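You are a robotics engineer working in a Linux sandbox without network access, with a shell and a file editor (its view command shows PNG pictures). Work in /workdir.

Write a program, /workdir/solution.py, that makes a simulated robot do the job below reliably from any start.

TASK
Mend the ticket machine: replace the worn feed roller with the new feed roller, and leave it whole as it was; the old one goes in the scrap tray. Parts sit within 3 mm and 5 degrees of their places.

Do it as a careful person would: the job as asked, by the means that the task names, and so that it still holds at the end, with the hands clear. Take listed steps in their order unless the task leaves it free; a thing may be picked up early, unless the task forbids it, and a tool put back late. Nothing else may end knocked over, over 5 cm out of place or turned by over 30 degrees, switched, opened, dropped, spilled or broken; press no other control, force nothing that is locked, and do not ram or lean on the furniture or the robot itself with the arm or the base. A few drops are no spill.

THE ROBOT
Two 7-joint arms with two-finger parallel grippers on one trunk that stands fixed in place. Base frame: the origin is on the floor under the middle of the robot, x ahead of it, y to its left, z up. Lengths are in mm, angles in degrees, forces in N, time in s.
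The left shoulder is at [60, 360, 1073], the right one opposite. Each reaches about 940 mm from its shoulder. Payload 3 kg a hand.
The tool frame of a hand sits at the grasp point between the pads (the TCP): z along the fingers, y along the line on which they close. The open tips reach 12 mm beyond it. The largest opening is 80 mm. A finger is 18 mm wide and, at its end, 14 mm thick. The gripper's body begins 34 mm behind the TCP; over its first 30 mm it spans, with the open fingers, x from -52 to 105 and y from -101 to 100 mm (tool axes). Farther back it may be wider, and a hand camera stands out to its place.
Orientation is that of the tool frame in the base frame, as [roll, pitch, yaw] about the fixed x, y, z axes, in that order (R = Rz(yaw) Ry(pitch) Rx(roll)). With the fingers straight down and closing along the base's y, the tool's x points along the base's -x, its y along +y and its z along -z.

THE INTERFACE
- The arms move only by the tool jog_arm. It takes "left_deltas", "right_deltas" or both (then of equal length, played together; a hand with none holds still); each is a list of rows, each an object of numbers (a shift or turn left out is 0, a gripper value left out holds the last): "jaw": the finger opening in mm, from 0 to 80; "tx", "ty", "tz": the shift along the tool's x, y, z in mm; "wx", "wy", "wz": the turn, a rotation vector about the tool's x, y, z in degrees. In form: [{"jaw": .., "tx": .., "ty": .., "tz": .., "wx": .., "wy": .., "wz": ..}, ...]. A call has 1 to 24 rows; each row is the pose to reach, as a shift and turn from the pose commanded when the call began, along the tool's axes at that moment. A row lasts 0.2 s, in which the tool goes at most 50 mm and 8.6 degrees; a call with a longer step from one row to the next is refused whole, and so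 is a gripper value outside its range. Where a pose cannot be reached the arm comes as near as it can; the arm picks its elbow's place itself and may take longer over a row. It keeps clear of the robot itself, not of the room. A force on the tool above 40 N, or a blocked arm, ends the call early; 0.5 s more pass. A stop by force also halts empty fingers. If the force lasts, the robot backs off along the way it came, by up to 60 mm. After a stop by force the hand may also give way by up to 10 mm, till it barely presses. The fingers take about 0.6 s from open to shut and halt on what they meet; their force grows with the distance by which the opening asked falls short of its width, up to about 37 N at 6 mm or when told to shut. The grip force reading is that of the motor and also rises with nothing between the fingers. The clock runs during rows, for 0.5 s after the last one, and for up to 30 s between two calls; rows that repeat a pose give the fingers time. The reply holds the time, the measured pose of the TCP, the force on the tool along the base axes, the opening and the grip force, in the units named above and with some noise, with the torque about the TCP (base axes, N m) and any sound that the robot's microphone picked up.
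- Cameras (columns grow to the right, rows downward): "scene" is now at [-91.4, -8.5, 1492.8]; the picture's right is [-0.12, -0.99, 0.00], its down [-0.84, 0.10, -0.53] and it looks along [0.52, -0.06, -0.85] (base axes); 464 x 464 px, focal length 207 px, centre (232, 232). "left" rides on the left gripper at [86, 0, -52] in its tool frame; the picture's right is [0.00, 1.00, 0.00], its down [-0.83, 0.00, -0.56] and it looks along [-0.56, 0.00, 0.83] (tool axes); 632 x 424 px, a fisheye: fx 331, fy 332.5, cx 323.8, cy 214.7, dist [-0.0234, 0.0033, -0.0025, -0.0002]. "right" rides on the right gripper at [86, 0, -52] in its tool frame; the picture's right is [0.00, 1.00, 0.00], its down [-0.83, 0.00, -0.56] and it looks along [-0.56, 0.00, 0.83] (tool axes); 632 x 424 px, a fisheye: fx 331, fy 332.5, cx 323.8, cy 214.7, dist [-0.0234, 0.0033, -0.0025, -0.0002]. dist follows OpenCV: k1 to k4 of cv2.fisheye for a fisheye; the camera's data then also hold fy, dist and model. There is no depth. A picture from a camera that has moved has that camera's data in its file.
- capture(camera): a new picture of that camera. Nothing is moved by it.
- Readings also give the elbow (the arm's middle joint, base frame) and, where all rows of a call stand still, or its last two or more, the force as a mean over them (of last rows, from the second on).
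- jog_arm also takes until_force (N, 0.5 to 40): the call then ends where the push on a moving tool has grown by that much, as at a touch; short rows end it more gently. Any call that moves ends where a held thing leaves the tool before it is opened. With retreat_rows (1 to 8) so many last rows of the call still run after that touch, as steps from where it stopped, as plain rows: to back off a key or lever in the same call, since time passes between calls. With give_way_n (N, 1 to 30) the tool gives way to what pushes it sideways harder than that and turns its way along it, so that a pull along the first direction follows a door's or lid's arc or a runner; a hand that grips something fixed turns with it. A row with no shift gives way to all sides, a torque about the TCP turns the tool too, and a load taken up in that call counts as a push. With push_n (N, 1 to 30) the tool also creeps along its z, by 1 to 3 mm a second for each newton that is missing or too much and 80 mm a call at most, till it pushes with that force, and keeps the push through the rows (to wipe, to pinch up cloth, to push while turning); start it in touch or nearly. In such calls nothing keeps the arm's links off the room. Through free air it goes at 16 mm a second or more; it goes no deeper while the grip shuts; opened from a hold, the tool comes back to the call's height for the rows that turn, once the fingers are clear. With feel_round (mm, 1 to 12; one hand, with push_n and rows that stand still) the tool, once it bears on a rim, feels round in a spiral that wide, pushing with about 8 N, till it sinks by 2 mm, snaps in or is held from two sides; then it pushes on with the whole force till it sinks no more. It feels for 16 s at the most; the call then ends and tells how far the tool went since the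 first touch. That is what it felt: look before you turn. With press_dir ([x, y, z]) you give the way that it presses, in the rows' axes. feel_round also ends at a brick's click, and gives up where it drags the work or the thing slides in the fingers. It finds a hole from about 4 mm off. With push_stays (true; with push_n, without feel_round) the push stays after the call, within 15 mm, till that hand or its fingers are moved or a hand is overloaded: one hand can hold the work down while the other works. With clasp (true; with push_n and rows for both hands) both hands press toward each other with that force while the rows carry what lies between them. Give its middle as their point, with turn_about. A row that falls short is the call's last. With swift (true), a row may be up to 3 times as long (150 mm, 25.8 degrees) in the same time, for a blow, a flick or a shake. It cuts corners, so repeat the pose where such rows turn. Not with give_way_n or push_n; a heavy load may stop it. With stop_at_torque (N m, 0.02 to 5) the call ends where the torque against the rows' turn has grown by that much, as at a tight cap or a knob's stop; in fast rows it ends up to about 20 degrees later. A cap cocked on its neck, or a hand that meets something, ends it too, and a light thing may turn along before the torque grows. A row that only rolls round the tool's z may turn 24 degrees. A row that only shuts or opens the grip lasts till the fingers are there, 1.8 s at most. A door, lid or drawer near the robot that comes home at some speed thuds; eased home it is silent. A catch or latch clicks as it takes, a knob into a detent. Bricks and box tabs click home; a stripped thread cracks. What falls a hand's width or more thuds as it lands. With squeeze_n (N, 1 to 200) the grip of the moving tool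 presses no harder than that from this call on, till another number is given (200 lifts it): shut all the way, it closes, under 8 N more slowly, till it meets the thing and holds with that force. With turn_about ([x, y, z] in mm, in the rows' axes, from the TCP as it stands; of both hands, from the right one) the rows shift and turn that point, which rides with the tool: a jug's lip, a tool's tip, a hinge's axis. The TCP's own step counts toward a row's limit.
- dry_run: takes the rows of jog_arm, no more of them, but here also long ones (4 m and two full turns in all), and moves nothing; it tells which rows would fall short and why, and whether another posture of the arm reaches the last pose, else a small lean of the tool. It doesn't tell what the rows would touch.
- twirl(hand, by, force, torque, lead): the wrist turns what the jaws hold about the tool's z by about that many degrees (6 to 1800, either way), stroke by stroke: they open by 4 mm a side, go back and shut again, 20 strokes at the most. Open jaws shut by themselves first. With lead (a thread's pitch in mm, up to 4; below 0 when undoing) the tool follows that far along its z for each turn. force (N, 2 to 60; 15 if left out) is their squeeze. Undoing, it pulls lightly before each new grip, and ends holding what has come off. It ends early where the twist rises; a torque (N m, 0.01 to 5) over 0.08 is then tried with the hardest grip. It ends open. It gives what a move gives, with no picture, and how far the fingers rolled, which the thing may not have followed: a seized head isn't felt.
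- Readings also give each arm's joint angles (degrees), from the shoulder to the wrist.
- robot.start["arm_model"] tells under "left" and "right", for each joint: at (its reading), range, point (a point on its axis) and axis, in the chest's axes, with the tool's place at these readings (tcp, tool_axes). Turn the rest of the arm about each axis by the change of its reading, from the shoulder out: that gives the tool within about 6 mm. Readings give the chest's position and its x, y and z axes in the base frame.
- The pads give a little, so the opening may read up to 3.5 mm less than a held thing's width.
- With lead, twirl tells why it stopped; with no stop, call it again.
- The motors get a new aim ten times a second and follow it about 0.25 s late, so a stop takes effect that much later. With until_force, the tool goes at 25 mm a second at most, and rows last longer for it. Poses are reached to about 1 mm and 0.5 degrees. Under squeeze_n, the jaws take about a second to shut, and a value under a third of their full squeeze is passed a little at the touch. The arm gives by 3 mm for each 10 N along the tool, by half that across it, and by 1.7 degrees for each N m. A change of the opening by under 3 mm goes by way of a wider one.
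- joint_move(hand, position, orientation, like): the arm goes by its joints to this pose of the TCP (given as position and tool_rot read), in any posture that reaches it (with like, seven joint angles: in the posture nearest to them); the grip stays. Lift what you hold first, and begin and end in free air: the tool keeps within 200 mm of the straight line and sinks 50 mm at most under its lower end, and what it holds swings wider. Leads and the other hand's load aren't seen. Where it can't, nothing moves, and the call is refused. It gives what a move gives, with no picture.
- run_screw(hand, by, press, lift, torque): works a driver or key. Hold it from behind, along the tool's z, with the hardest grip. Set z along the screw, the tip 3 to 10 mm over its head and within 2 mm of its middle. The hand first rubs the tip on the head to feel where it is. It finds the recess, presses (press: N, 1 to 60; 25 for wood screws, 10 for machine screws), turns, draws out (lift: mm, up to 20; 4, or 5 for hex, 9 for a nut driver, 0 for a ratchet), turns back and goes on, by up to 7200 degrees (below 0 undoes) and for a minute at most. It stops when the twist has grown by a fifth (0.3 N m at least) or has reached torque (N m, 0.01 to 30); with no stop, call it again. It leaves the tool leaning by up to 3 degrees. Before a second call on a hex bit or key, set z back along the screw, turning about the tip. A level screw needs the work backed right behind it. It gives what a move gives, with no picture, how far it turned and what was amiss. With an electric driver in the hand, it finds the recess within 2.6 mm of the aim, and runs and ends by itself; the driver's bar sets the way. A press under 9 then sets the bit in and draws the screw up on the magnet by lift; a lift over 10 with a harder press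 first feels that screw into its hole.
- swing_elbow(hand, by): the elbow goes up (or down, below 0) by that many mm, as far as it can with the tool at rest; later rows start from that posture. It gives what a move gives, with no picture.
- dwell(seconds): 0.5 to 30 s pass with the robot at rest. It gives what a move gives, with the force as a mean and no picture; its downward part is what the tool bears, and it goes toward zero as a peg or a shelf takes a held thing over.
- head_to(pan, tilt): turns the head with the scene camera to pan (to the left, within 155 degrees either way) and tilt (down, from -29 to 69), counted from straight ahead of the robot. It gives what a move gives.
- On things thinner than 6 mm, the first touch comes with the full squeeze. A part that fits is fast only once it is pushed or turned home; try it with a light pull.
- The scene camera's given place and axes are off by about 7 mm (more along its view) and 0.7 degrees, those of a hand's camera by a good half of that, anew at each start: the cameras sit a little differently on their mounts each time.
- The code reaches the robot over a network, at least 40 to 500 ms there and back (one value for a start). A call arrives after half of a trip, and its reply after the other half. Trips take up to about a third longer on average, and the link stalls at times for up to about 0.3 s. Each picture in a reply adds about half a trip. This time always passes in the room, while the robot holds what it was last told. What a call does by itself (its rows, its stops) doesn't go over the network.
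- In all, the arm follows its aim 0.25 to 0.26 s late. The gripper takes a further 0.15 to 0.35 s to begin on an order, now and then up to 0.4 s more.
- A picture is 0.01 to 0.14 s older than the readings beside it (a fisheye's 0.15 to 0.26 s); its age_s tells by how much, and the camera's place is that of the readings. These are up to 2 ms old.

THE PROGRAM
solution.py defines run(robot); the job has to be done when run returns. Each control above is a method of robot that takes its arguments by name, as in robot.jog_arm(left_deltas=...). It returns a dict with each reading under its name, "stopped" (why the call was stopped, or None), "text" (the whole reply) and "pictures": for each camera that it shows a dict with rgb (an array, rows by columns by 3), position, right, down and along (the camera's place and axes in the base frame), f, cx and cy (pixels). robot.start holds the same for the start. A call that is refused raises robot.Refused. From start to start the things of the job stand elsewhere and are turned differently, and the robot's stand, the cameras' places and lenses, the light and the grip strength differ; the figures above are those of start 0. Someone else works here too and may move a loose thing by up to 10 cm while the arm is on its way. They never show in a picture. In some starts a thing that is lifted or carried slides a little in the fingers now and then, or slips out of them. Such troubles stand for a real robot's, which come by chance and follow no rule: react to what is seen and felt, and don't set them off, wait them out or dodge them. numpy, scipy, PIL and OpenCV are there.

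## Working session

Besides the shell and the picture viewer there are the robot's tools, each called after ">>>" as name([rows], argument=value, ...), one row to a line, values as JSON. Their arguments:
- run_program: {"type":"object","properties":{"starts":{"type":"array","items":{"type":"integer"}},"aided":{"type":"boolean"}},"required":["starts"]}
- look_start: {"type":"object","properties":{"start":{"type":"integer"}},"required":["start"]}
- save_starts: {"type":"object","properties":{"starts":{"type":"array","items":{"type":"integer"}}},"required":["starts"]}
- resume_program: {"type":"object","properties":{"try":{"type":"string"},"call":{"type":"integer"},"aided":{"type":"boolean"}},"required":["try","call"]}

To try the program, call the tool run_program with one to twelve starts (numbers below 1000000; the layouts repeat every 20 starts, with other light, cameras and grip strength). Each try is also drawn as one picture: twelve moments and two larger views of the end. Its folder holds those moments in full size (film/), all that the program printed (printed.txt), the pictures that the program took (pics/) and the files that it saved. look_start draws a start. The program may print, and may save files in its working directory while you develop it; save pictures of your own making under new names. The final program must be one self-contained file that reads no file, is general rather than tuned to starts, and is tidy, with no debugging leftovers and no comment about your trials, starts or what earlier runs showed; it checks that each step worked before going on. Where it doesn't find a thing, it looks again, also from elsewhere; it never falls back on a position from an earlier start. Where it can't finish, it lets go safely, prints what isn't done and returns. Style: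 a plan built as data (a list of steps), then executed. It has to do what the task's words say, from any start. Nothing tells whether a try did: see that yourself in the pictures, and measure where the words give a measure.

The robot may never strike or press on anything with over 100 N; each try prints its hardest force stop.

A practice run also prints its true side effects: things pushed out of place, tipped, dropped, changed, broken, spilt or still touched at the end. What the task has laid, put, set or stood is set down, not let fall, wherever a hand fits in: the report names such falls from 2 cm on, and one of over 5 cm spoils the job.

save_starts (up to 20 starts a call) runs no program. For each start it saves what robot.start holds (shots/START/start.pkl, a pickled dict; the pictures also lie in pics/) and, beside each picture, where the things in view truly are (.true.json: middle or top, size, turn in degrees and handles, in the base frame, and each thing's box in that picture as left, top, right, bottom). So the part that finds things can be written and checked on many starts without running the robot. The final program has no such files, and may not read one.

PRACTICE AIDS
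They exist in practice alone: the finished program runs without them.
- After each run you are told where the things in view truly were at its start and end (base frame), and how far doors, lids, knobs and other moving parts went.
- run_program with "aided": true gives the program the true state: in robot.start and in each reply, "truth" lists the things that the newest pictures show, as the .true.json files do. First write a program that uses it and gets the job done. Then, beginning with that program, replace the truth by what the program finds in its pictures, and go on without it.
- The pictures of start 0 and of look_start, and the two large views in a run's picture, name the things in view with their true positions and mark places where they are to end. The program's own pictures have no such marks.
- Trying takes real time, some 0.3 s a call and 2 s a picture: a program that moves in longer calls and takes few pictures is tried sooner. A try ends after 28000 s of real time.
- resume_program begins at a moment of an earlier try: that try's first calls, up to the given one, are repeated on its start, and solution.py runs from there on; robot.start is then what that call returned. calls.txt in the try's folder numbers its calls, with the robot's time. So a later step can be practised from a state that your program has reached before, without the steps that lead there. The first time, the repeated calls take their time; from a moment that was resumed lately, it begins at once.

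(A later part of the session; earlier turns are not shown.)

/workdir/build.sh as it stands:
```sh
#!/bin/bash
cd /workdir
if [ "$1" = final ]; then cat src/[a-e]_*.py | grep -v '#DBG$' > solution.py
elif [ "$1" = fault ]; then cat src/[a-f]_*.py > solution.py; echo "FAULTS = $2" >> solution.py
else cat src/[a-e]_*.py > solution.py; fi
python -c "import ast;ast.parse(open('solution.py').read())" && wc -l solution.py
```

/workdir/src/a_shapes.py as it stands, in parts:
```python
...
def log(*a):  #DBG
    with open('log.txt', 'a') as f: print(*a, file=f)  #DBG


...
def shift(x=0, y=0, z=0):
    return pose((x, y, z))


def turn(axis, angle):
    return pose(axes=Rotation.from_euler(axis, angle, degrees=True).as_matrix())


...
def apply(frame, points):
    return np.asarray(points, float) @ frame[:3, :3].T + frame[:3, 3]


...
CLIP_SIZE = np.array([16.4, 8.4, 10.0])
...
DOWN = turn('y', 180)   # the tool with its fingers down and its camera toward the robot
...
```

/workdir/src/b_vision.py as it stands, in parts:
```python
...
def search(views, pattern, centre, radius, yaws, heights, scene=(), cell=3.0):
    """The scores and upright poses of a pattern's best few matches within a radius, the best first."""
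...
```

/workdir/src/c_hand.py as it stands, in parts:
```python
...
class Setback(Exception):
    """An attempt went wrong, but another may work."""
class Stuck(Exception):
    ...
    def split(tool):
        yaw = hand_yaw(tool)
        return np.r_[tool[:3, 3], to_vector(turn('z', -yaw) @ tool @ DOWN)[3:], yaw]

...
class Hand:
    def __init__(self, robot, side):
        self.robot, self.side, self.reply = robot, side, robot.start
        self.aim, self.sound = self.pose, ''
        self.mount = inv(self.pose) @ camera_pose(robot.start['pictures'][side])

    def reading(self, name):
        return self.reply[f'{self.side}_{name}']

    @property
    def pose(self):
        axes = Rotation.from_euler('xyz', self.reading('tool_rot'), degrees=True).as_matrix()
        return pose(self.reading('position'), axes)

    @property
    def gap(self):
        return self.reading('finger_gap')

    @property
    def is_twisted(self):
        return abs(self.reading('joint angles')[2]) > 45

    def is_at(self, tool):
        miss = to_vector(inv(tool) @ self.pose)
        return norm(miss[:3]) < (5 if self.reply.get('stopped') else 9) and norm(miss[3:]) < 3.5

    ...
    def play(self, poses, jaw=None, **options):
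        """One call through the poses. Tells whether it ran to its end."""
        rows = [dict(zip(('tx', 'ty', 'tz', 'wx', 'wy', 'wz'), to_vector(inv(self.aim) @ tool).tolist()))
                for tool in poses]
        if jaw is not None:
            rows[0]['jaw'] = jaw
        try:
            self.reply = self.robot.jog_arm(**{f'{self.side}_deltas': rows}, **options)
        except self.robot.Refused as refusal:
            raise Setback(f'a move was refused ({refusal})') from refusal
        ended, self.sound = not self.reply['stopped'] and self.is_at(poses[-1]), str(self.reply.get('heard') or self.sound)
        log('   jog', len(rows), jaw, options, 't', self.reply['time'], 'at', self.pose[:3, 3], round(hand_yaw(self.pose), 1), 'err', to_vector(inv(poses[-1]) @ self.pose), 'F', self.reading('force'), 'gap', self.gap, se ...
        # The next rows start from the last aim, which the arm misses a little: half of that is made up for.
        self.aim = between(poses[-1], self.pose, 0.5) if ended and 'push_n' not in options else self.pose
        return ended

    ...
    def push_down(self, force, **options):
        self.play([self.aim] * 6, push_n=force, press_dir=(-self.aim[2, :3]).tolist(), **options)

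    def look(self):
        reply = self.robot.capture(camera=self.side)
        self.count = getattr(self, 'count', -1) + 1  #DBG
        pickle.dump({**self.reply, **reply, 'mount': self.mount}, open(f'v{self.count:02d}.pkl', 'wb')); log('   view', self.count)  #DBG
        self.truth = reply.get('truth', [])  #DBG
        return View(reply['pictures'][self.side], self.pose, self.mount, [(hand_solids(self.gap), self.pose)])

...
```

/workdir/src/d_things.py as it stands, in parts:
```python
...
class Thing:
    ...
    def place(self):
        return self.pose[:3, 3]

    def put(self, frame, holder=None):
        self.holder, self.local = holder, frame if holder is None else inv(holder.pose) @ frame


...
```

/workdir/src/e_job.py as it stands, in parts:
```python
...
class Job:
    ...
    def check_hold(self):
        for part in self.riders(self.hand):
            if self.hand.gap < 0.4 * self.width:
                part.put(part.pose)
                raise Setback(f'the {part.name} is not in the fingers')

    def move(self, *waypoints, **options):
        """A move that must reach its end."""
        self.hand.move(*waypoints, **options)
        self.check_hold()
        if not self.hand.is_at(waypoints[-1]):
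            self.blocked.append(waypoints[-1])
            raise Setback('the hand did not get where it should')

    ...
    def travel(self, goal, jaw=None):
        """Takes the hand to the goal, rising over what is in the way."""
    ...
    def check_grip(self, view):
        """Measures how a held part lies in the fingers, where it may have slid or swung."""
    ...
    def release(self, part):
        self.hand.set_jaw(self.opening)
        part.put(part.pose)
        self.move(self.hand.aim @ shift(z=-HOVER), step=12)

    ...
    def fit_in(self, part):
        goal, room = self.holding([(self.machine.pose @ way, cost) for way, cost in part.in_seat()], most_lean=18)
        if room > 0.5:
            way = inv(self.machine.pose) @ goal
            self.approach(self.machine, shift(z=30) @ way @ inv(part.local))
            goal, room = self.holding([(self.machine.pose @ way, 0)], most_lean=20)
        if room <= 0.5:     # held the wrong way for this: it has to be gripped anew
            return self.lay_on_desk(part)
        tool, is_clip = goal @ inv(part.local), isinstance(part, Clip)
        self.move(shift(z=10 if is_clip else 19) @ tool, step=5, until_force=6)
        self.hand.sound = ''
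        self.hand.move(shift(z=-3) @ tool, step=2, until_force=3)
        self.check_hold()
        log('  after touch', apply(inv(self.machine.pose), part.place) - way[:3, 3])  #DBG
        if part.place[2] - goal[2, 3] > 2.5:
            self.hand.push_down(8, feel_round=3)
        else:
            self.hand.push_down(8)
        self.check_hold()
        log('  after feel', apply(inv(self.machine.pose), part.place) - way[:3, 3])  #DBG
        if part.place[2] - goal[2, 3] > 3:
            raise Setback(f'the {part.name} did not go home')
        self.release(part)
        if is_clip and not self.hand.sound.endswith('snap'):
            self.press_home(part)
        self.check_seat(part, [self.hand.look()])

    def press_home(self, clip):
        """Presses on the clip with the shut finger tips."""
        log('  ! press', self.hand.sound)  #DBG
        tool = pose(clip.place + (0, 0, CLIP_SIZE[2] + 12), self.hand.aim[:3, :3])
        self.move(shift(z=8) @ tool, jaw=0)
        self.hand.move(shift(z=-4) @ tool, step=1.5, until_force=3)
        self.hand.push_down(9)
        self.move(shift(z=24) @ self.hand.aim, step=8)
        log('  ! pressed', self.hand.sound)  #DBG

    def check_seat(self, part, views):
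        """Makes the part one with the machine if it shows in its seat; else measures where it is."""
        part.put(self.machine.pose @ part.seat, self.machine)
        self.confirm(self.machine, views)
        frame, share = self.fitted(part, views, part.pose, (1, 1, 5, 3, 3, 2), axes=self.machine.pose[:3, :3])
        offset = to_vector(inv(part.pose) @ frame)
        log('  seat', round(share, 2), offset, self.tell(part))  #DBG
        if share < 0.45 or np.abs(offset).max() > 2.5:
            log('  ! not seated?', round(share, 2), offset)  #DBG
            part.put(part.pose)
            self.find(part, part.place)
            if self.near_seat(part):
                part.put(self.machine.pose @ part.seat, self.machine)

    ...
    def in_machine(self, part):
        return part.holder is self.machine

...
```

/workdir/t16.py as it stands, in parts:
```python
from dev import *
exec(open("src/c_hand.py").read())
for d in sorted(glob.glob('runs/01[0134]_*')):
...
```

```bash
cd /workdir && python - <<'E'
def sub(f,a,b):
    s=open(f).read(); assert s.count(a)==1,(f,a,s.count(a)); open(f,'w').write(s.replace(a,b))
c='src/c_hand.py'; e='src/e_job.py'
s=open(e).read(); i=s.index("        tool, is_clip = goal @ inv(part.local)"); j=s.index("    def check_seat")
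s=s[:i]+'''        tool, is_clip = goal @ inv(part.local), isinstance(part, Clip)
        self.move(shift(z=10 if is_clip else 19) @ tool, step=5, until_force=6)
        self.hand.sound = ''
        self.hand.move(shift(z=-3) @ tool, step=2, until_force=3)
        self.check_hold()
        log('  after touch', apply(inv(self.machine.pose), part.place) - way[:3, 3])  #DBG
        if part.place[2] - goal[2, 3] > 2.5:
            self.hand.push_down(8, feel_round=3)
        else:
            self.hand.push_down(8)
        self.check_hold()
        log('  after feel', apply(inv(self.machine.pose), part.place) - way[:3, 3])  #DBG
        self.check_grip(self.hand.look())
        log('  after look', apply(inv(self.machine.pose), part.place) - way[:3, 3])  #DBG
        if np.abs(part.place - goal[:3, 3]).max() > 3.2:
            raise Setback(f'the {part.name} did not go home')
        self.release(part)
        self.check_seat(part, [self.hand.look()])
        if is_clip and self.in_machine(part):
            self.latch(part)

    def latch(self, clip):
        """Presses on a seated clip with the shut finger tips till its catch is heard to take and hold."""
        tool = pose(clip.place + (0, 0, CLIP_SIZE[2] + 12), (self.machine.pose @ turn('z', -90) @ DOWN)[:3, :3])
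        clip.put(clip.pose)
        for force in (5, 8, 11):
            if self.hand.heard_catch:
                break
            log('  ! press', self.hand.sound)  #DBG
            self.travel(shift(z=30) @ tool, jaw=0)
            self.move(shift(z=8) @ tool, step=6)
            self.hand.move(shift(z=-4) @ tool, step=1.5, until_force=3)
            if not self.hand.heard_catch:
                self.hand.push_down(force, give_way_n=2)
            self.move(shift(z=30) @ tool, step=6)
            log('  ! pressed', self.hand.sound)  #DBG
        if not self.hand.heard_catch:
            raise Setback(f'the {clip.name} did not latch')
        clip.put(clip.pose, self.machine)

'''+s[j:]
open(e,'w').write(s)
sub(c,'''    def is_at(self''','''    @property
    def heard_catch(self):
        """Whether the last sound was that of a catch that takes. One that lets go pops."""
        return self.sound.endswith('snap')

    def listen(self, reply):
        self.sound = str(reply.get('heard') or self.sound)

    def is_at(self''')
sub(c,'''        ended, self.sound = not self.reply['stopped'] and self.is_at(poses[-1]), str(self.reply.get('heard') or self.sound)
''','''        self.listen(self.reply)
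        ended = not self.reply['stopped'] and self.is_at(poses[-1])
''')
sub(c,'''        reply = self.robot.capture(camera=self.side)
''','''        reply = self.robot.capture(camera=self.side)
        self.listen(reply)
        if reply.get('heard'): log('  ! heard in capture', reply['heard'])  #DBG
''')
E
./build.sh fault "[[('belief','scrap tray',1,(0,360)),('belief','new roller',1,(0,360)),('belief','gear side clip',1,(0,360)),('belief','far side clip',1,(0,360))],[('drop','gear side clip',1,(0.0,0.9)),('drop','far side clip',1,(0.2,0.9)),('drop','gear side clip',2,(0.1,0.9)),('drop','far side clip',2,(0.1,0.8))],[('tip','gear side clip',1,55,50),('tip','far side clip',1,55,50)]]"
```

```text
1250 solution.py
```

>>> run_program(starts=[40,41,42,43,44,45], aided=true)

```text
start 40: the program ran to its end; ended at 661 s after 301 calls; force stops 2, the hardest at 40 N; side effects: none; picture: runs/021_start40/film.png
truly, at the start (base frame, mm): ticket machine middle [386.0, -154.0, 824.0], turned -97.0 degrees; new feed roller middle [412.0, -46.0, 799.0], turned -90.0 degrees; bearing clip middle [358.0, -100.0, 846.0], turned -97.0 degrees; bearing clip middle [345.0, -199.0, 846.0], turned -97.0 degrees; worn feed roller middle [352.0, -144.0, 831.0], turned -7.0 degrees; kiosk scrap top [389.0, 51.0, 784.0], turned -62.0 degrees; rubber stamp middle [660.0, -410.0, 909.0], turned -80.0 degrees; ink pad middle [680.0, -550.0, 878.0], turned -90.0 degrees; parcel scale tare button middle [576.0, -200.0, 844.0], slid to -0.0 (shut 0.0, open 2.0); scrap tray middle [389.0, 51.0, 791.0], turned -62.0 degrees; parcel scale middle [695.0, -140.0, 970.0], turned -90.0 degrees; marker pen middle [600.0, -720.0, 879.0], turned -20.0 degrees;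 stapler arm middle [920.0, -472.0, 911.0], turned to -0.0 degrees (shut 0.0, open 9.0); stapler middle [920.0, -470.0, 886.0], turned -75.0 degrees
truly, at the end (base frame, mm): ticket machine middle [386.0, -154.0, 824.0], turned -97.0 degrees; new feed roller middle [352.0, -143.0, 831.0], turned -7.0 degrees; bearing clip middle [357.0, 148.0, 788.0], turned 90.0 degrees; bearing clip middle [345.0, -198.0, 846.0], turned -97.0 degrees; worn feed roller middle [390.0, 50.0, 793.0], turned -62.0 degrees; kiosk scrap top [390.0, 50.0, 784.0], turned -62.0 degrees; scrap tray middle [390.0, 50.0, 791.0], turned -62.0 degrees; rubber stamp middle [660.0, -410.0, 909.0], turned -80.0 degrees; ink pad middle [680.0, -550.0, 878.0], turned -90.0 degrees; marker pen middle [600.0, -720.0, 879.0], turned -20.0 degrees; parcel scale tare button middle [577.0, -202.0, 844.0], slid to -0.0 (shut 0.0, open 2.0)
truly, parts that move: parcel scale tare button slides from 0 (shut) to 2 (open) mm: -0 at the start, -0 to -0 on the way, -0 at the end; stapler arm turns from 0 (shut) to 9 (open) degrees: -0 at the start, -0 to -0 on the way, -0 at the end
faults [('belief', 'far side clip', 1, (0, 360)), ('drop', 'far side clip', 2, (0.1, 0.8)), ('tip', 'gear side clip', 1, 55, 50)]
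injected drop: trying again
the far side clip has moved: trying again
injected drop: trying again
the gear side clip has moved: trying again
the hand did not get where it should: trying again
the hand did not get where it should: trying again
Stopped: the gear side clip did not get to the machine.
Not done: put the gear side clip back; see that every part is in its place.

start 41: the program ran to its end; ended at 515 s after 242 calls; force stops 0; side effects: none; picture: runs/021_start41/film.png
truly, at the start (base frame, mm): ticket machine middle [545.0, -51.0, 824.0], turned -95.0 degrees; new feed roller middle [562.0, 54.0, 799.0], turned -90.0 degrees; bearing clip middle [514.0, 1.0, 846.0], turned -95.0 degrees; bearing clip middle [505.0, -97.0, 846.0], turned -95.0 degrees; worn feed roller middle [510.0, -43.0, 831.0], turned -167.0 degrees; kiosk scrap top [606.0, 166.0, 784.0], turned -90.0 degrees; rubber stamp middle [810.0, -310.0, 909.0], turned -80.0 degrees; parcel scale tare button middle [726.0, -100.0, 844.0], slid to -0.0 (shut 0.0, open 2.0); ink pad middle [830.0, -450.0, 878.0], turned -90.0 degrees; scrap tray middle [606.0, 166.0, 791.0], turned -90.0 degrees; marker pen middle [750.0, -620.0, 879.0], turned -20.0 degrees; parcel scale middle [845.0, -40.0, 970.0], turned -90.0 degrees
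truly, at the end (base frame, mm): ticket machine middle [543.0, -51.0, 824.0], turned -96.0 degrees; new feed roller middle [509.0, -42.0, 831.0], turned -6.0 degrees; bearing clip middle [762.0, 210.0, 788.0], turned -91.0 degrees; bearing clip middle [540.0, 63.0, 795.0], turned -93.0 degrees; worn feed roller middle [606.0, 166.0, 793.0], turned -90.0 degrees; kiosk scrap top [606.0, 166.0, 784.0], turned -90.0 degrees; scrap tray middle [606.0, 166.0, 791.0], turned -90.0 degrees; parcel scale middle [842.0, -45.0, 970.0], turned -88.0 degrees; parcel scale tare button middle [726.0, -109.0, 844.0], slid to -0.0 (shut 0.0, open 2.0)
truly, parts that move: parcel scale tare button slides from 0 (shut) to 2 (open) mm: -0 at the start, -0 to -0 on the way, -0 at the end
faults [('belief', 'scrap tray', 1, (0, 360)), ('drop', 'far side clip', 2, (0.1, 0.8)), ('tip', 'gear side clip', 1, 55, 50)]
injected drop: trying again
the scrap tray has moved: trying again
the new roller did not go home: trying again
the new roller did not go home: trying again
injected drop: trying again
the hand did not get where it should: trying again
the hand did not get where it should: trying again
the hand did not get where it should: trying again
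the hand did not get where it should: trying again
the hand did not get where it should: trying again
the hand did not get where it should: trying again
Stopped: the far side clip did not get to the machine.
Not done: put the far side clip back; put the gear side clip back; see that every part is in its place.

start 42: the program ran to its end; ended at 406 s after 188 calls; force stops 0; side effects: none; picture: runs/021_start42/film.png
truly, at the start (base frame, mm): ticket machine middle [462.0, -110.0, 824.0], turned -87.0 degrees; new feed roller middle [462.0, 4.0, 799.0], turned -90.0 degrees; bearing clip middle [425.0, -62.0, 846.0], turned -87.0 degrees; bearing clip middle [430.0, -161.0, 846.0], turned -87.0 degrees; worn feed roller middle [426.0, -107.0, 831.0], turned 3.0 degrees; kiosk scrap top [482.0, 106.0, 784.0], turned -97.0 degrees; rubber stamp middle [710.0, -360.0, 909.0], turned -80.0 degrees; ink pad middle [730.0, -500.0, 878.0], turned -90.0 degrees; scrap tray middle [482.0, 106.0, 791.0], turned -97.0 degrees; parcel scale tare button middle [626.0, -150.0, 844.0], slid to -0.0 (shut 0.0, open 2.0); parcel scale middle [745.0, -90.0, 970.0], turned -90.0 degrees; marker pen middle [650.0, -670.0, 879.0], turned -20.0 degrees
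truly, at the end (base frame, mm): ticket machine middle [461.0, -109.0, 824.0], turned -87.0 degrees; new feed roller middle [426.0, -106.0, 831.0], turned 3.0 degrees; bearing clip middle [423.0, -62.0, 846.0], turned -88.0 degrees; bearing clip middle [428.0, -161.0, 846.0], turned -87.0 degrees; worn feed roller middle [482.0, 106.0, 793.0], turned 84.0 degrees; kiosk scrap top [482.0, 106.0, 784.0], turned -97.0 degrees; scrap tray middle [482.0, 106.0, 791.0], turned -97.0 degrees; parcel scale tare button middle [626.0, -150.0, 844.0], slid to -0.0 (shut 0.0, open 2.0); parcel scale middle [745.0, -90.0, 970.0], turned -90.0 degrees; marker pen middle [650.0, -670.0, 879.0], turned -20.0 degrees; ink pad middle [730.0, -500.0, 878.0], turned -90.0 degrees; rubber stamp middle [710.0, -360.0, 909.0], turned -80.0 degrees
truly, parts that move: parcel scale tare button slides from 0 (shut) to 2 (open) mm: -0 at the start, -0 to -0 on the way, -0 at the end
faults [('belief', 'scrap tray', 1, (0, 360)), ('drop', 'gear side clip', 1, (0.0, 0.9)), ('tip', 'gear side clip', 1, 55, 50)]
injected drop: trying again
the scrap tray has moved: trying again
the new roller did not go home: trying again
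the new roller met something on its way down: trying again
Done: the new roller is clipped in, and the worn one is in the scrap tray.

start 43: the program ran to its end; ended at 627 s after 263 calls; force stops 7, the hardest at 46 N; side effects: none; picture: runs/021_start43/film.png
truly, at the start (base frame, mm): ticket machine middle [377.0, -65.0, 824.0], turned -86.0 degrees; new feed roller middle [362.0, 54.0, 799.0], turned -90.0 degrees; bearing clip middle [339.0, -18.0, 846.0], turned -86.0 degrees; bearing clip middle [346.0, -117.0, 846.0], turned -86.0 degrees; worn feed roller middle [341.0, -63.0, 831.0], turned 4.0 degrees; kiosk scrap top [346.0, 162.0, 784.0], turned -101.0 degrees; rubber stamp middle [610.0, -310.0, 909.0], turned -80.0 degrees; parcel scale tare button middle [526.0, -100.0, 844.0], slid to -0.0 (shut 0.0, open 2.0); parcel scale middle [645.0, -40.0, 970.0], turned -90.0 degrees; ink pad middle [630.0, -450.0, 878.0], turned -90.0 degrees; scrap tray middle [346.0, 162.0, 791.0], turned -101.0 degrees; stapler arm middle [870.0, -372.0, 911.0], turned to -0.0 degrees (shut 0.0, open 9.0)
truly, at the end (base frame, mm): ticket machine middle [377.0, -65.0, 824.0], turned -87.0 degrees; new feed roller middle [342.0, -63.0, 831.0], turned -177.0 degrees; bearing clip middle [426.0, 254.0, 788.0], turned 92.0 degrees; bearing clip middle [345.0, -117.0, 846.0], turned -87.0 degrees; worn feed roller middle [347.0, 163.0, 793.0], turned 79.0 degrees; kiosk scrap top [346.0, 162.0, 784.0], turned -101.0 degrees; scrap tray middle [346.0, 162.0, 791.0], turned -101.0 degrees; marker pen middle [550.0, -620.0, 879.0], turned -20.0 degrees; ink pad middle [630.0, -450.0, 878.0], turned -90.0 degrees; parcel scale tare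 button middle [540.0, -57.0, 844.0], slid to -0.0 (shut 0.0, open 2.0); rubber stamp middle [610.0, -310.0, 909.0], turned -80.0 degrees; parcel scale middle [669.0, -22.0, 970.0], turned -102.0 degrees; calculator middle [670.0, -720.0, 880.0], turned -98.0 degrees
truly, parts that move: parcel scale tare button slides from 0 (shut) to 2 (open) mm: -0 at the start, -0 to -0 on the way, -0 at the end; stapler arm turns from 0 (shut) to 9 (open) degrees: -0 at the start, -0 to -0 on the way, -0 at the end
faults [('belief', 'far side clip', 1, (0, 360)), ('drop', 'gear side clip', 2, (0.1, 0.9)), ('tip', 'gear side clip', 1, 55, 50)]
injected drop: trying again
the far side clip has moved: trying again
the hand did not get where it should: trying again
the hand did not get where it should: trying again
the hand did not get where it should: trying again
the hand did not get where it should: trying again
the hand did not get where it should: trying again
the hand did not get where it should: trying again
the hand did not get where it should: trying again
injected drop: trying again
the hand did not get where it should: trying again
Stopped: the gear side clip did not get to the machine.
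Not done: put the gear side clip back; see that every part is in its place.

start 44: the program ran to its end; ended at 838 s after 362 calls; force stops 4, the hardest at 40 N; side effects: none; picture: runs/021_start44/film.png
truly, at the start (base frame, mm): ticket machine middle [464.0, -152.0, 824.0], turned -92.0 degrees; new feed roller middle [462.0, -46.0, 799.0], turned -90.0 degrees; bearing clip middle [431.0, -101.0, 846.0], turned -92.0 degrees; bearing clip middle [427.0, -200.0, 846.0], turned -92.0 degrees; worn feed roller middle [428.0, -145.0, 831.0], turned -2.0 degrees; kiosk scrap top [467.0, 45.0, 784.0], turned -71.0 degrees; rubber stamp middle [710.0, -410.0, 909.0], turned -80.0 degrees; parcel scale tare button middle [626.0, -200.0, 844.0], slid to -0.0 (shut 0.0, open 2.0); scrap tray middle [467.0, 45.0, 791.0], turned -71.0 degrees; ink pad middle [730.0, -550.0, 878.0], turned -90.0 degrees; parcel scale middle [745.0, -140.0, 970.0], turned -90.0 degrees; marker pen middle [650.0, -720.0, 879.0], turned -20.0 degrees
truly, at the end (base frame, mm): ticket machine middle [464.0, -152.0, 824.0], turned -92.0 degrees; new feed roller middle [429.0, -146.0, 831.0], turned -2.0 degrees; bearing clip middle [484.0, -52.0, 793.0], turned -109.0 degrees; bearing clip middle [427.0, -200.0, 846.0], turned -93.0 degrees; worn feed roller middle [466.0, 45.0, 792.0], turned -71.0 degrees; kiosk scrap top [467.0, 45.0, 784.0], turned -71.0 degrees; scrap tray middle [467.0, 45.0, 791.0], turned -71.0 degrees; parcel scale tare button middle [627.0, -214.0, 844.0], slid to -0.0 (shut 0.0, open 2.0); parcel scale middle [742.0, -148.0, 970.0], turned -87.0 degrees; rubber stamp middle [710.0, -410.0, 909.0], turned -80.0 degrees; ink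 pad middle [730.0, -550.0, 878.0], turned -90.0 degrees; marker pen middle [650.0, -720.0, 879.0], turned -20.0 degrees
truly, parts that move: parcel scale tare button slides from 0 (shut) to 2 (open) mm: -0 at the start, -0 to -0 on the way, -0 at the end
faults [('belief', 'new roller', 1, (0, 360)), ('drop', 'gear side clip', 2, (0.1, 0.9)), ('tip', 'far side clip', 1, 55, 50)]
injected drop: trying again
the hand did not get where it should: trying again
the new roller did not go home: trying again
the new roller met something on its way down: trying again
the hand did not get where it should: trying again
the hand did not get where it should: trying again
the hand did not get where it should: trying again
injected drop: trying again
the hand did not get where it should: trying again
the hand did not get where it should: trying again
the hand did not get where it should: trying again
the hand did not get where it should: trying again
the hand did not get where it should: trying again
the hand did not get where it should: trying again
the hand did not get where it should: trying again
the hand did not get where it should: trying again
Stopped: the gear side clip did not get to the machine.
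Not done: put the gear side clip back; see that every part is in its place.

start 45: the program ran to its end; ended at 572 s after 241 calls; force stops 1, the hardest at 40 N; side effects: none; picture: runs/021_start45/film.png
truly, at the start (base frame, mm): ticket machine middle [542.0, -120.0, 824.0], turned -99.0 degrees; new feed roller middle [562.0, 4.0, 799.0], turned -90.0 degrees; bearing clip middle [515.0, -66.0, 846.0], turned -99.0 degrees; bearing clip middle [500.0, -164.0, 846.0], turned -99.0 degrees; worn feed roller middle [508.0, -110.0, 831.0], turned -9.0 degrees; kiosk scrap top [586.0, 95.0, 784.0], turned 86.0 degrees; scrap tray middle [586.0, 95.0, 791.0], turned 86.0 degrees; rubber stamp middle [810.0, -360.0, 909.0], turned -80.0 degrees; parcel scale tare button middle [726.0, -150.0, 844.0], slid to -0.0 (shut 0.0, open 2.0); ink pad middle [830.0, -500.0, 878.0], turned -90.0 degrees
truly, at the end (base frame, mm): ticket machine middle [541.0, -120.0, 824.0], turned -99.0 degrees; new feed roller middle [507.0, -111.0, 831.0], turned -9.0 degrees; bearing clip middle [574.0, 141.0, 790.0], turned -93.0 degrees; bearing clip middle [548.0, -114.0, 828.0], turned -7.0 degrees; worn feed roller middle [585.0, 95.0, 792.0], turned 87.0 degrees; kiosk scrap top [586.0, 95.0, 784.0], turned 86.0 degrees; parcel scale tare button middle [726.0, -150.0, 844.0], slid to -0.0 (shut 0.0, open 2.0); scrap tray middle [586.0, 95.0, 791.0], turned 86.0 degrees; parcel scale middle [845.0, -90.0, 970.0], turned -90.0 degrees; rubber stamp middle [810.0, -360.0, 909.0], turned -80.0 degrees
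truly, parts that move: parcel scale tare button slides from 0 (shut) to 2 (open) mm: -0 at the start, -0 to -0 on the way, -0 at the end
faults [('belief', 'new roller', 1, (0, 360)), ('drop', 'far side clip', 2, (0.1, 0.8)), ('tip', 'gear side clip', 1, 55, 50)]
injected drop: trying again
the hand did not get where it should: trying again
injected drop: trying again
the hand did not get where it should: trying again
the hand did not get where it should: trying again
the hand did not get where it should: trying again
the hand did not get where it should: trying again
the hand did not get where it should: trying again
the hand did not get where it should: trying again
the hand did not get where it should: trying again
the hand did not get where it should: trying again
Stopped: the far side clip did not get to the machine.
Not done: put the far side clip back; put the gear side clip back; see that every part is in its place.
```

```bash
cd /workdir && for s in 40 41 42 43 44 45; do echo "== $s"; awk '/fit the new roller/,/put the far side/' runs/021_start$s/log.txt | grep -E "after|held|setback|down|seat|view" | tr -s ' ' | sed 's/TRUE off/T/; s/measure //; s/ change//' | cut -c1-150 | head -24; done
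```

```text
== 40
 view 20
 view 21
 0.84 [-0.47 0.15 0.4 0. 0.03 -0.08] held new roller [411.6 -47.1 822.2] yaw 90.1 lean 90 T [ 0.6 -0.1 0.2] yaw -90.0 tilt 90
 view 22
 0.74 [-0.59 -0.02 0.39 -0. -0.22 0.01] held new roller [ 352.9 -144.4 862.6] yaw -7.2 lean 90 T [-0.1 -0.4 -0.4] yaw -7.0 tilt 90
 after touch [ 0.07 -0.01 7.34]
 jog 6 None {'push_n': 8, 'press_dir': [0.001745328365898309, -0.03838775061955796, 0.9992613944465512], 'feel_round': 3} t 176.5 at [ 354.3 -122.3 83
 after feel [-0.15 0.24 -0.61]
 view 23
 0.57 [-0.47 -0.07 0.23 0. -0.47 -0.04] held new roller [ 352. -144.5 830.6] yaw -6.6 lean 91 T [ 0. -1.5 -0.4] yaw -7.0 tilt 90
 after look [-0.2 -0.27 -0.62]
 view 24
 seat 0.82 [-0.01 -0.09 -0.37 0.04 -0.02 0.22] new roller [ 352. -143.1 831.2] yaw -7.0 lean 90 T [-0. -0.1 0.2] yaw -7.0 tilt 90
== 41
 view 26
 view 27
 0.85 [-0.29 -0.89 0.04 0. 0.41 -0.46] held new roller [562.2 51.7 822.5] yaw 90.5 lean 89 T [ 0.2 -0.3 -0.5] yaw -91.0 tilt 90
 view 28
 0.77 [-0.18 0.06 0.06 0. -0.11 0.14] held new roller [511. -41.5 861.2] yaw -5.2 lean 90 T [-0. -0.5 0.2] yaw -4.0 tilt 90
 after touch [ 0.09 0.2 -0.39]
 after feel [ 0.27 -0.1 -0.54]
 view 29
 0.69 [ -6.72 0.73 0.7 -0.29 -85.56 0.31] held new roller [510.5 -37.1 855.5] yaw -29.0 lean 175 T [ 0.5 5.9 24.5] yaw -8.0 tilt 90
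 after look [-0. 10.48 29.1 ]
 ! setback the new roller did not go home
 view 30
 0.6 [-4.83 -0.88 -1.09 0.43 72.02 -0.37] held new roller [503.9 335.2 826.5] yaw 14.8 lean 69 T [ 1.9 -4.8 -6.5] yaw 98.0 tilt 122
 down -5.1
 view 31
 view 32
 view 33
 view 34
 view 35
 view 36
 view 37
 view 38
 0.9 [-0.03 0.19 -0.23 0.01 0.14 0.02] held new roller [498.6 327. 813. ] yaw 3.0 lean 90 T [-0.4 -0. -0. ] yaw 3.0 tilt 90
 view 39
== 42
 view 30
 view 31
 0.8 [-0.17 -0.15 0.34 0.01 -0.03 0.06] held new roller [461.3 4.1 823.6] yaw 89.9 lean 90 T [ 0.3 -0.9 0.6] yaw -90.0 tilt 90
 view 32
 0.84 [-0.02 0.02 0.05 0. 0.02 -0.01] held new roller [ 426.1 -105.4 860.7] yaw 2.6 lean 90 T [0.1 0.6 0.7] yaw -1.0 tilt 90
 after touch [-0.03 -0.82 12.34]
 jog 6 None {'push_n': 8, 'press_dir': [0.001745328365898309, -0.03315512789031491, 0.9994486936924135], 'feel_round': 3} t 206.4 at [ 426.2 -103.8 83
 after feel [-0.24 -0.07 -0.11]
 view 33
 0.86 [-9.86 0.04 0.66 0.33 92.01 0.3 ] held new roller [ 426.2 -107. 833.7] yaw 142.6 lean 3 T [-0.8 -0. 2.7] yaw 3.0 tilt 90
 after look [-0.2 5.59 -2.74]
 ! setback the new roller did not go home
 view 34
 0.46 [-0.42 -0.32 0.26 -0.92 80.36 0.84] held new roller [571.2 235.6 850.5] yaw -152.1 lean 64 T [-1.8 7.6 0.5] yaw -131.0 tilt 70
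 down 13.2
 ! setback the new roller met something on its way down
 view 35
 0.77 [-17.24 0.25 3.17 0.05 7.66 -0.57] held new roller [442.1 283.5 836.2] yaw 90.9 lean 73 T [-9.9 0.5 3.2] yaw -164.0 tilt 73
 down 6.5
 view 36
 view 37
 view 38
 view 39
 view 40
== 43
 view 20
 view 21
 0.81 [-0.11 0.24 0.5 0. 0.01 -0.06] held new roller [362.6 53.8 822. ] yaw 89.9 lean 90 T [-0.4 0.8 0. ] yaw -90.0 tilt 90
 view 22
 0.87 [-0.04 -0.03 0.03 -0. -0.07 0.05] held new roller [341. -62.1 860.5] yaw 3.5 lean 90 T [ 0. -0.1 -0.5] yaw -176.0 tilt 90
 after touch [-0.36 -0.31 -0.25]
 after feel [-0.07 -0.73 -0.35]
 view 23
 0.53 [-0.01 0.07 0.05 -0. 0.01 -0.11] held new roller [342.3 -63.1 830.5] yaw 3.2 lean 90 T [ 0.3 -0.1 -0.5] yaw -177.0 tilt 90
 after look [ 0.01 -0.74 -0.39]
 view 24
 seat 0.83 [ 0.01 -0.17 -0.22 -0.04 -0.02 -0.23] new roller [342.3 -63. 830.9] yaw 3.3 lean 90 T [ 0.3 0. -0.1] yaw -177.0 tilt 90
== 44
 jog 5 24.8 {} t 155.4 at [455.2 -92.5 850.3] -13.5 err [ 1.15 -2.1 -7.84 -0.1 0.33 -0.31] F [-0.7, -0.5, 1.7] gap 24.6 stopped in row 5 (left hand): 
 ! setback the hand did not get where it should
 view 20
 view 21
 view 22
 view 23
 view 24
 view 25
 view 26
 0.8 [-0.24 -0.18 0.27 0. 0.12 -0.26] held new roller [463. -47.7 822.4] yaw 90.3 lean 90 T [ 0. -0.7 -0.6] yaw -90.0 tilt 90
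 view 27
 0.8 [ 0.1 0.01 -0.07 0. 0.13 0.09] held new roller [ 429.1 -145.3 860.7] yaw -2.3 lean 90 T [ 0.1 -0.3 -0.3] yaw 3.0 tilt 90
 after touch [0.21 0.02 0.08]
 after feel [ 0.24 -0.39 -0.11]
 view 28
 0.82 [-8.58 0.47 0.56 0.89 92.31 0.78] held new roller [ 429.5 -145.4 832.9] yaw 150.1 lean 3 T [0.5 0.6 1.9] yaw -3.0 tilt 90
 after look [ 0.68 5.37 -3.04]
 ! setback the new roller did not go home
 view 29
 0.41 [ 0.88 -0.5 -0.45 -0.71 80.18 0.66] held new roller [612.9 93.4 849. ] yaw -151.7 lean 64 T [-2.1 7.4 -0. ] yaw -131.0 tilt 70
 down 10.9
 ! setback the new roller met something on its way down
 view 30
 0.38 [-1.86 0.47 1.36 0.08 -1.51 -0.58] held new roller [711.7 89.3 832.1] yaw 90.1 lean 65 T [7.7 0.3 0.1] yaw -177.0 tilt 73
== 45
 jog 8 24.8 {} t 134.2 at [550.1 -75. 854. ] -17.5 err [ -0.1 -4.62 -11.13 -0.5 0.01 0.03] F [-0.2, 0.1, 0.6] gap 24.8 stopped in row 8 (left hand): t
 ! setback the hand did not get where it should
 view 20
 view 21
 view 22
 view 23
 view 24
 view 25
 view 26
 0.85 [-0.68 -0.16 0.19 0. -0.36 -0. ] held new roller [561.8 2.7 821.9] yaw 90.1 lean 90 T [ 0.8 -0.3 -0.1] yaw -90.0 tilt 90
 view 27
 0.79 [ 0.16 0.01 -0.07 0. 0.18 -0.01] held new roller [ 506.4 -109.5 860.9] yaw -8.4 lean 90 T [-0.6 -0.5 -0.1] yaw -2.0 tilt 90
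 after touch [ 0.36 -0.95 -0.08]
 after feel [ 0.42 -1.27 -0.4 ]
 view 28
 0.42 [-0.77 0.61 -0.38 0.04 -2.7 -1.06] held new roller [ 507.7 -112. 831.3] yaw -7.5 lean 93 T [-0.3 -1. 0.3] yaw -9.0 tilt 90
 after look [ 1.28 -2.31 0.75]
 view 29
 seat 0.82 [-0.07 -0.43 -0.32 -0.01 -0. 0.04] new roller [ 506.7 -110.4 830.8] yaw -8.4 lean 90 T [-0.3 0.6 -0.2] yaw -9.0 tilt 90
```

```bash
cd /workdir && cat > dg.py <<'E'
import sys,re
d,a,b=sys.argv[1],int(sys.argv[2]),int(sys.argv[3]); view=0; last=''
for l in open(f'runs/{d}/log.txt'):
    l=re.sub(r' +',' ',l.strip()).replace('np.float64','').replace('[ ','[').replace(' ]',']')
    if l.startswith('view'): view=int(l.split()[1]); continue
    if not a<=view<=b: continue
    if l.startswith('jog'): last=l; continue
    if l.startswith('! spot') and 'fail' not in l: l=l[:l.rindex('[')]
    if l.startswith('measure'):
        if 'held' not in l and 'REJ' not in l and 'clip' not in l and 'roller' not in l: continue
    if l.startswith('roomiest'): l=re.sub(r'(\.\d)\d+',r'\1',l)
    if 'did not get where' in l:
        m=re.search(r'at (\[.*?\]) (\S+) err (\[.*?\]) F (\[.*?\]) gap (\S+) ?(.*)',last); l=f'BLOCKED at {m.group(1)} yaw {m.group(2)} err {m.group(3)} gap {m.group(5)} {m.group(6)[28:75]}'
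    print(f'v{view}',l.replace('TRUE off','T').replace('measure','m').replace(' change','').replace(' side clip',''))
E
python dg.py 021_start40 5 9; echo ...; python dg.py 021_start40 46 200
```

```text
v6 m 0.91 [-0.43 -0.23 0.16 0.03 0.48 -0.14] held gear [357.6 -100.6 870.2] yaw -7.1 lean 0 T [-0.4 -0.6 0.2] yaw -97.0 tilt 0
v6 free place [355.54 150.56 780.24] 70.30079 266.3877
v6 roomiest 0.6 2.9 (0, -90, (0.0, (48.8)))
v6 ! injected drop gear [355.66 155.22 852.1]
v6 ! setback injected drop
v8 ! hollow 0.30602232 None
v8 ! spot 0.98 1.0 gear [355.8 123.5 788.4] yaw 134.4 lean 91 T [-0.2 -0.5 0.4] yaw 78.0 tilt 90 
...
v46 m 0.8 [-0.43 0.01 0.18 0.08 0.19 -0.12] held far [345.3 -199.2 845.9] yaw -6.9 lean 0 T [0.3 -1.2 -0.1] yaw -97.0 tilt 0
v46 after look [0.18 -1.72 -0.34]
v47 seat 1.0 [0. -0.24 -0.22 -1.05 0.14 -0.31] far [345.5 -198.4 846.2] yaw -6.7 lean 0 T [0.5 0.6 0.2] yaw -97.0 tilt 0
v47 ! press pop
v47 ! pressed snap
v47 put the gear back
v47 roomiest 31.1 1.5 (15, -101, ((28.8), (48.8), (32.8)))
v48 m 0.0 [0. 0. 0. 0. -0. -0.] gear [355.8 123.8 788.2] yaw 156.9 lean 92 T [-7.2 16.8 -1.8] yaw 129.0 tilt 180 REJECTED
v50 ! hollow 0.6405528 None
v50 ! spot 0.87 1.0 gear [362.5 107.6 790.9] yaw -139.3 lean 176 T [-0.5 0.6 0.9] yaw 129.0 tilt 180 
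v53 ! hollow 0.72601753 None
v53 ! spot 1.0 1.0 gear [362.8 107.2 789.9] yaw -140.7 lean 178 T [-0.2 0.2 -0.1] yaw 129.0 tilt 180 
v53 ! setback the gear has moved
v55 ! hollow 0.5583718 None
v55 ! spot 0.86 1.0 gear [362.3 108. 790.5] yaw -139.0 lean 174 T [-0.7 1. 0.5] yaw 129.0 tilt 180 
v58 ! hollow 0.6872864 None
v58 ! spot 1.0 1.0 gear [362.7 107.3 790.1] yaw -140.9 lean 178 T [-0.3 0.3 0.1] yaw 129.0 tilt 180 
v58 ! untwist [55.7, -28.7, -21.1, 155.0, -14.3, 54.1, -44.3]
v58 roomiest 50.6 1.8 (25, -51, ((47.9), (48.8), (32.8)))
v59 m 1.0 [0.31 0.19 0. -0.01 0.01 -0.3] gear [363.1 107.4 790.1] yaw -140.6 lean 178 T [0.1 0.4 0.1] yaw 129.0 tilt 180
v60 m 1.0 [0.09 0.67 0.02 -0.25 0.54 0.05] held gear [364.4 108.3 812.3] yaw -140.7 lean 179 T [-0.6 0.3 0.3] yaw 130.0 tilt 180
v60 roomiest inf -inf None
v60 free place [411.48 179.05 780.24] 70.30079 205.45117
v60 roomiest 126.0 -5.3 (34, -90, (36.0, (48.8)))
v61 m 0.75 [-0.25 -0. 0.22 0.06 -0.3 -0.03] held gear [412.4 179.7 818.7] yaw 178.8 lean 120 T [-0.6 -0.3 -0.3] yaw 89.0 tilt 121
v61 down -0.1
v62 m 0.28 [-0.95 -3.13 -4.04 0.63 -3.35 1.15] gear [411.8 178.1 792.5] yaw 178.8 lean 120 T [-0.2 -6.9 4.5] yaw 90.0 tilt 90 REJECTED
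v64 ! hollow -0.011162922 None
v64 ! spot 1.0 1.0 gear [411. 184.3 792.2] yaw 0.7 lean 2 T [-1. -0.7 4.2] yaw 90.0 tilt 90 
v67 ! hollow None 0.5175054
v67 ! spot 0.97 1.0 gear [411.4 184.3 788.] yaw 167.7 lean 92 T [-0.6 -0.7 -0.] yaw 90.0 tilt 90 
v67 roomiest 31.2 2.0 (30, -89, ((28.8), (48.8), (32.8)))
v68 m 1.0 [0.39 -0.02 -0.42 -0. -0.11 0.] gear [411.8 184.7 788.] yaw 167.6 lean 92 T [-0.2 -0.3 -0.] yaw 90.0 tilt 90
v69 m 1.0 [0.68 2.16 -0.3 0.04 -2.98 0.58] held gear [412.4 184.7 812.4] yaw 24.6 lean 89 T [0.4 0.7 0.4] yaw -111.0 tilt 90
v69 roomiest inf -inf None
v69 free place [539.79 78.89 780.24] 71.15039 124.663574
v69 roomiest 21.5 8.1 (11, -90, (21.0, (48.8)))
v70 m 1.0 [-0.09 0.07 0.06 0.14 -0.19 0.07] held gear [539.5 79.6 818.5] yaw -2.0 lean 70 T [0.5 -0.4 0.5] yaw -92.0 tilt 71
v70 down -0.6
v71 m 0.63 [-0.09 -0.31 -3.2 -0.29 -0.37 -0.09] gear [540.4 82.1 789.7] yaw -0.9 lean 70 T [0.4 0.1 1.7] yaw 90.0 tilt 90
v71 roomiest 22.2 2.2 (45, -90, ((19.3), (48.8), (32.8)))
v71 BLOCKED at [540.8 53.1 831.4] yaw -87.8 err [8.96 0.31 0.97 -0.96 -3.66 -4.12] gap 48.6 
v73 ! hollow -0.015398021 None
v73 ! spot 0.96 0.99 gear [539.7 82.2 790.7] yaw 0.7 lean 1 T [-0.3 0.2 2.7] yaw 90.0 tilt 90 
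v76 ! hollow None 0.64736
v76 ! spot 1.0 1.0 gear [540.1 82.1 788.] yaw -20.4 lean 90 T [0.1 0.1 0.] yaw 90.0 tilt 90 
v76 roomiest 30.7 1.1 (40, -90, ((25.5), (48.8), (32.8)))
v76 BLOCKED at [541.2 52.4 831.4] yaw -89.9 err [5.12 1.1 -1.31 0.13 -1.9 -0.27] gap 48.8 : the force on the tool passed its limit at 40 
v78 ! hollow -0.020833176 None
v78 ! spot 0.99 1.0 gear [539.9 82.2 791.4] yaw -0.8 lean 2 T [-0.1 0.2 3.4] yaw 90.0 tilt 90 
v81 ! hollow None 0.66788495
v81 ! spot 0.99 1.0 gear [540.1 82.2 787.9] yaw 154.5 lean 91 T [0.1 0.2 -0.1] yaw 90.0 tilt 90 
v81 roomiest 32.5 1.2 (15, -90, ((28.6), (48.8), (32.8)))
v82 m 1.0 [0.36 0. 0.28 -0. -0.01 0.] gear [540.4 82. 787.9] yaw 154.5 lean 91 T [0.4 -0. -0.1] yaw 90.0 tilt 90
v83 m 1.0 [0.15 -0.03 -0.18 0.13 1.3 0.15] held gear [541.1 81.7 812.9] yaw 172.1 lean 92 T [0.1 -0.3 -0.1] yaw 44.0 tilt 90
v83 roomiest inf -inf None
v83 free place [355.97 150.18 780.24] 70.30079 179.81396
v83 roomiest 21.5 4.8 (7, -90, (21.0, (48.8)))
v84 m 1.0 [-0.2 0.05 -0.04 0.33 0.36 0.] held gear [357.3 151.4 817.4] yaw -0.1 lean 70 T [0.3 0.4 -0.6] yaw -90.0 tilt 68
v84 down -0.1
v85 m 0.94 [-0.39 -0.72 -5.91 0.08 -1.19 -0.44] gear [355.2 154.8 788.8] yaw -0.9 lean 70 T [0.2 0.8 0.8] yaw 90.0 tilt 90
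v85 roomiest 23.9 1.1 (25, -91, ((20.8), (48.8), (32.8)))
v86 m 1.0 [0.19 -1.16 3.16 -0. 0.08 0.03] gear [355.3 151.4 788.8] yaw -0.8 lean 70 T [0.3 -2.6 0.8] yaw 90.0 tilt 90
v87 m 1.0 [-0.3 0.15 1.75 -0.04 17.12 0.32] held gear [355.3 153.7 811.9] yaw -4.0 lean 87 T [0.3 0.7 -0.1] yaw -149.0 tilt 90
v87 roomiest inf -inf None
v87 free place [355.97 150.18 780.24] 70.30079 179.81396
v87 roomiest 21.5 7.2 (8, -90, (21.0, (48.8)))
v88 m 1.0 [-0.49 0.02 0.01 -0.04 1.66 -0.09] held gear [356.5 150. 816.8] yaw -2.0 lean 72 T [0.5 0. -0.2] yaw -92.0 tilt 73
v88 down -0.7
v89 m 0.44 [-0.26 -0.85 0.51 -0.11 0.1 -0.1] gear [355.3 150.2 791.] yaw -1.0 lean 70 T [0.3 -3.8 3.] yaw 90.0 tilt 90 REJECTED
v91 ! hollow None None
v91 ! spot 1.0 0.99 gear [354.7 153.3 789.6] yaw -159.2 lean 92 T [-0.3 -0.7 1.6] yaw 90.0 tilt 90 
v94 ! hollow None 0.4771129
v94 ! spot 1.0 1.0 gear [354.7 154. 788.] yaw 49.7 lean 90 T [-0.3 0. -0.] yaw 90.0 tilt 90 
v94 roomiest 30.5 2.3 (30, -90, ((28.1), (48.8), (32.8)))
v95 m 1.0 [0.29 -0. 0.18 0. 0.07 0.] gear [355. 153.8 788.] yaw 49.7 lean 90 T [0. -0.2 -0.] yaw 90.0 tilt 90
v96 m 1.0 [0.38 0.24 -0.15 0.03 0.04 0.26] held gear [354.9 154.7 811.6] yaw 13.4 lean 90 T [-0.1 -0.3 -0.4] yaw 71.0 tilt 90
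v96 roomiest inf -inf None
v96 free place [355.86 150.37 780.24] 70.30079 271.9877
v96 roomiest 21.6 8.7 (10, -90, (21.0, (48.8)))
v97 m 1.0 [0.01 0.05 -0.04 0.13 -0.52 -0.13] held gear [355.3 150.9 816.7] yaw -0.5 lean 70 T [0.3 -0.1 -0.3] yaw -91.0 tilt 70
v97 down -0.4
v98 m 0.65 [-0.51 0.1 -4.9 -0.39 -0.7 -0.45] gear [356.4 155.1 789.6] yaw -2.4 lean 70 T [0.4 -0.9 1.6] yaw 89.0 tilt 90
v98 roomiest 22.9 1.0 (30, -91, ((19.4), (48.8), (32.8)))
v99 m 0.68 [0.09 -0.28 0.74 0.01 -0.81 -0.3] gear [356.5 154.3 789.6] yaw -3.3 lean 70 T [0.5 -1.7 1.6] yaw 89.0 tilt 90
v100 m 1.0 [-1.58 0.82 1.78 0.18 18.67 -0.43] held gear [357. 156.7 813.] yaw -14.3 lean 88 T [0. 0.7 0.] yaw 88.0 tilt 90
v100 roomiest inf -inf None
v100 free place [355.86 150.37 780.24] 70.30079 271.9877
v100 roomiest 21.6 5.5 (12, -90, (21.0, (48.8)))
v101 m 1.0 [-0.28 0.04 0.07 0.02 0.21 -0.25] held gear [355.6 149.1 816.3] yaw 3.0 lean 70 T [-0.4 0.1 0.3] yaw -86.0 tilt 72
v101 down -0.6
v102 m 0.66 [1.08 -1.07 1.08 6.08 0.54 -0.29] gear [356.7 148.5 790.5] yaw 1.9 lean 76 T [-0.3 0.5 2.5] yaw 90.0 tilt 90
v102 ! STUCK the gear did not get to the machine
```

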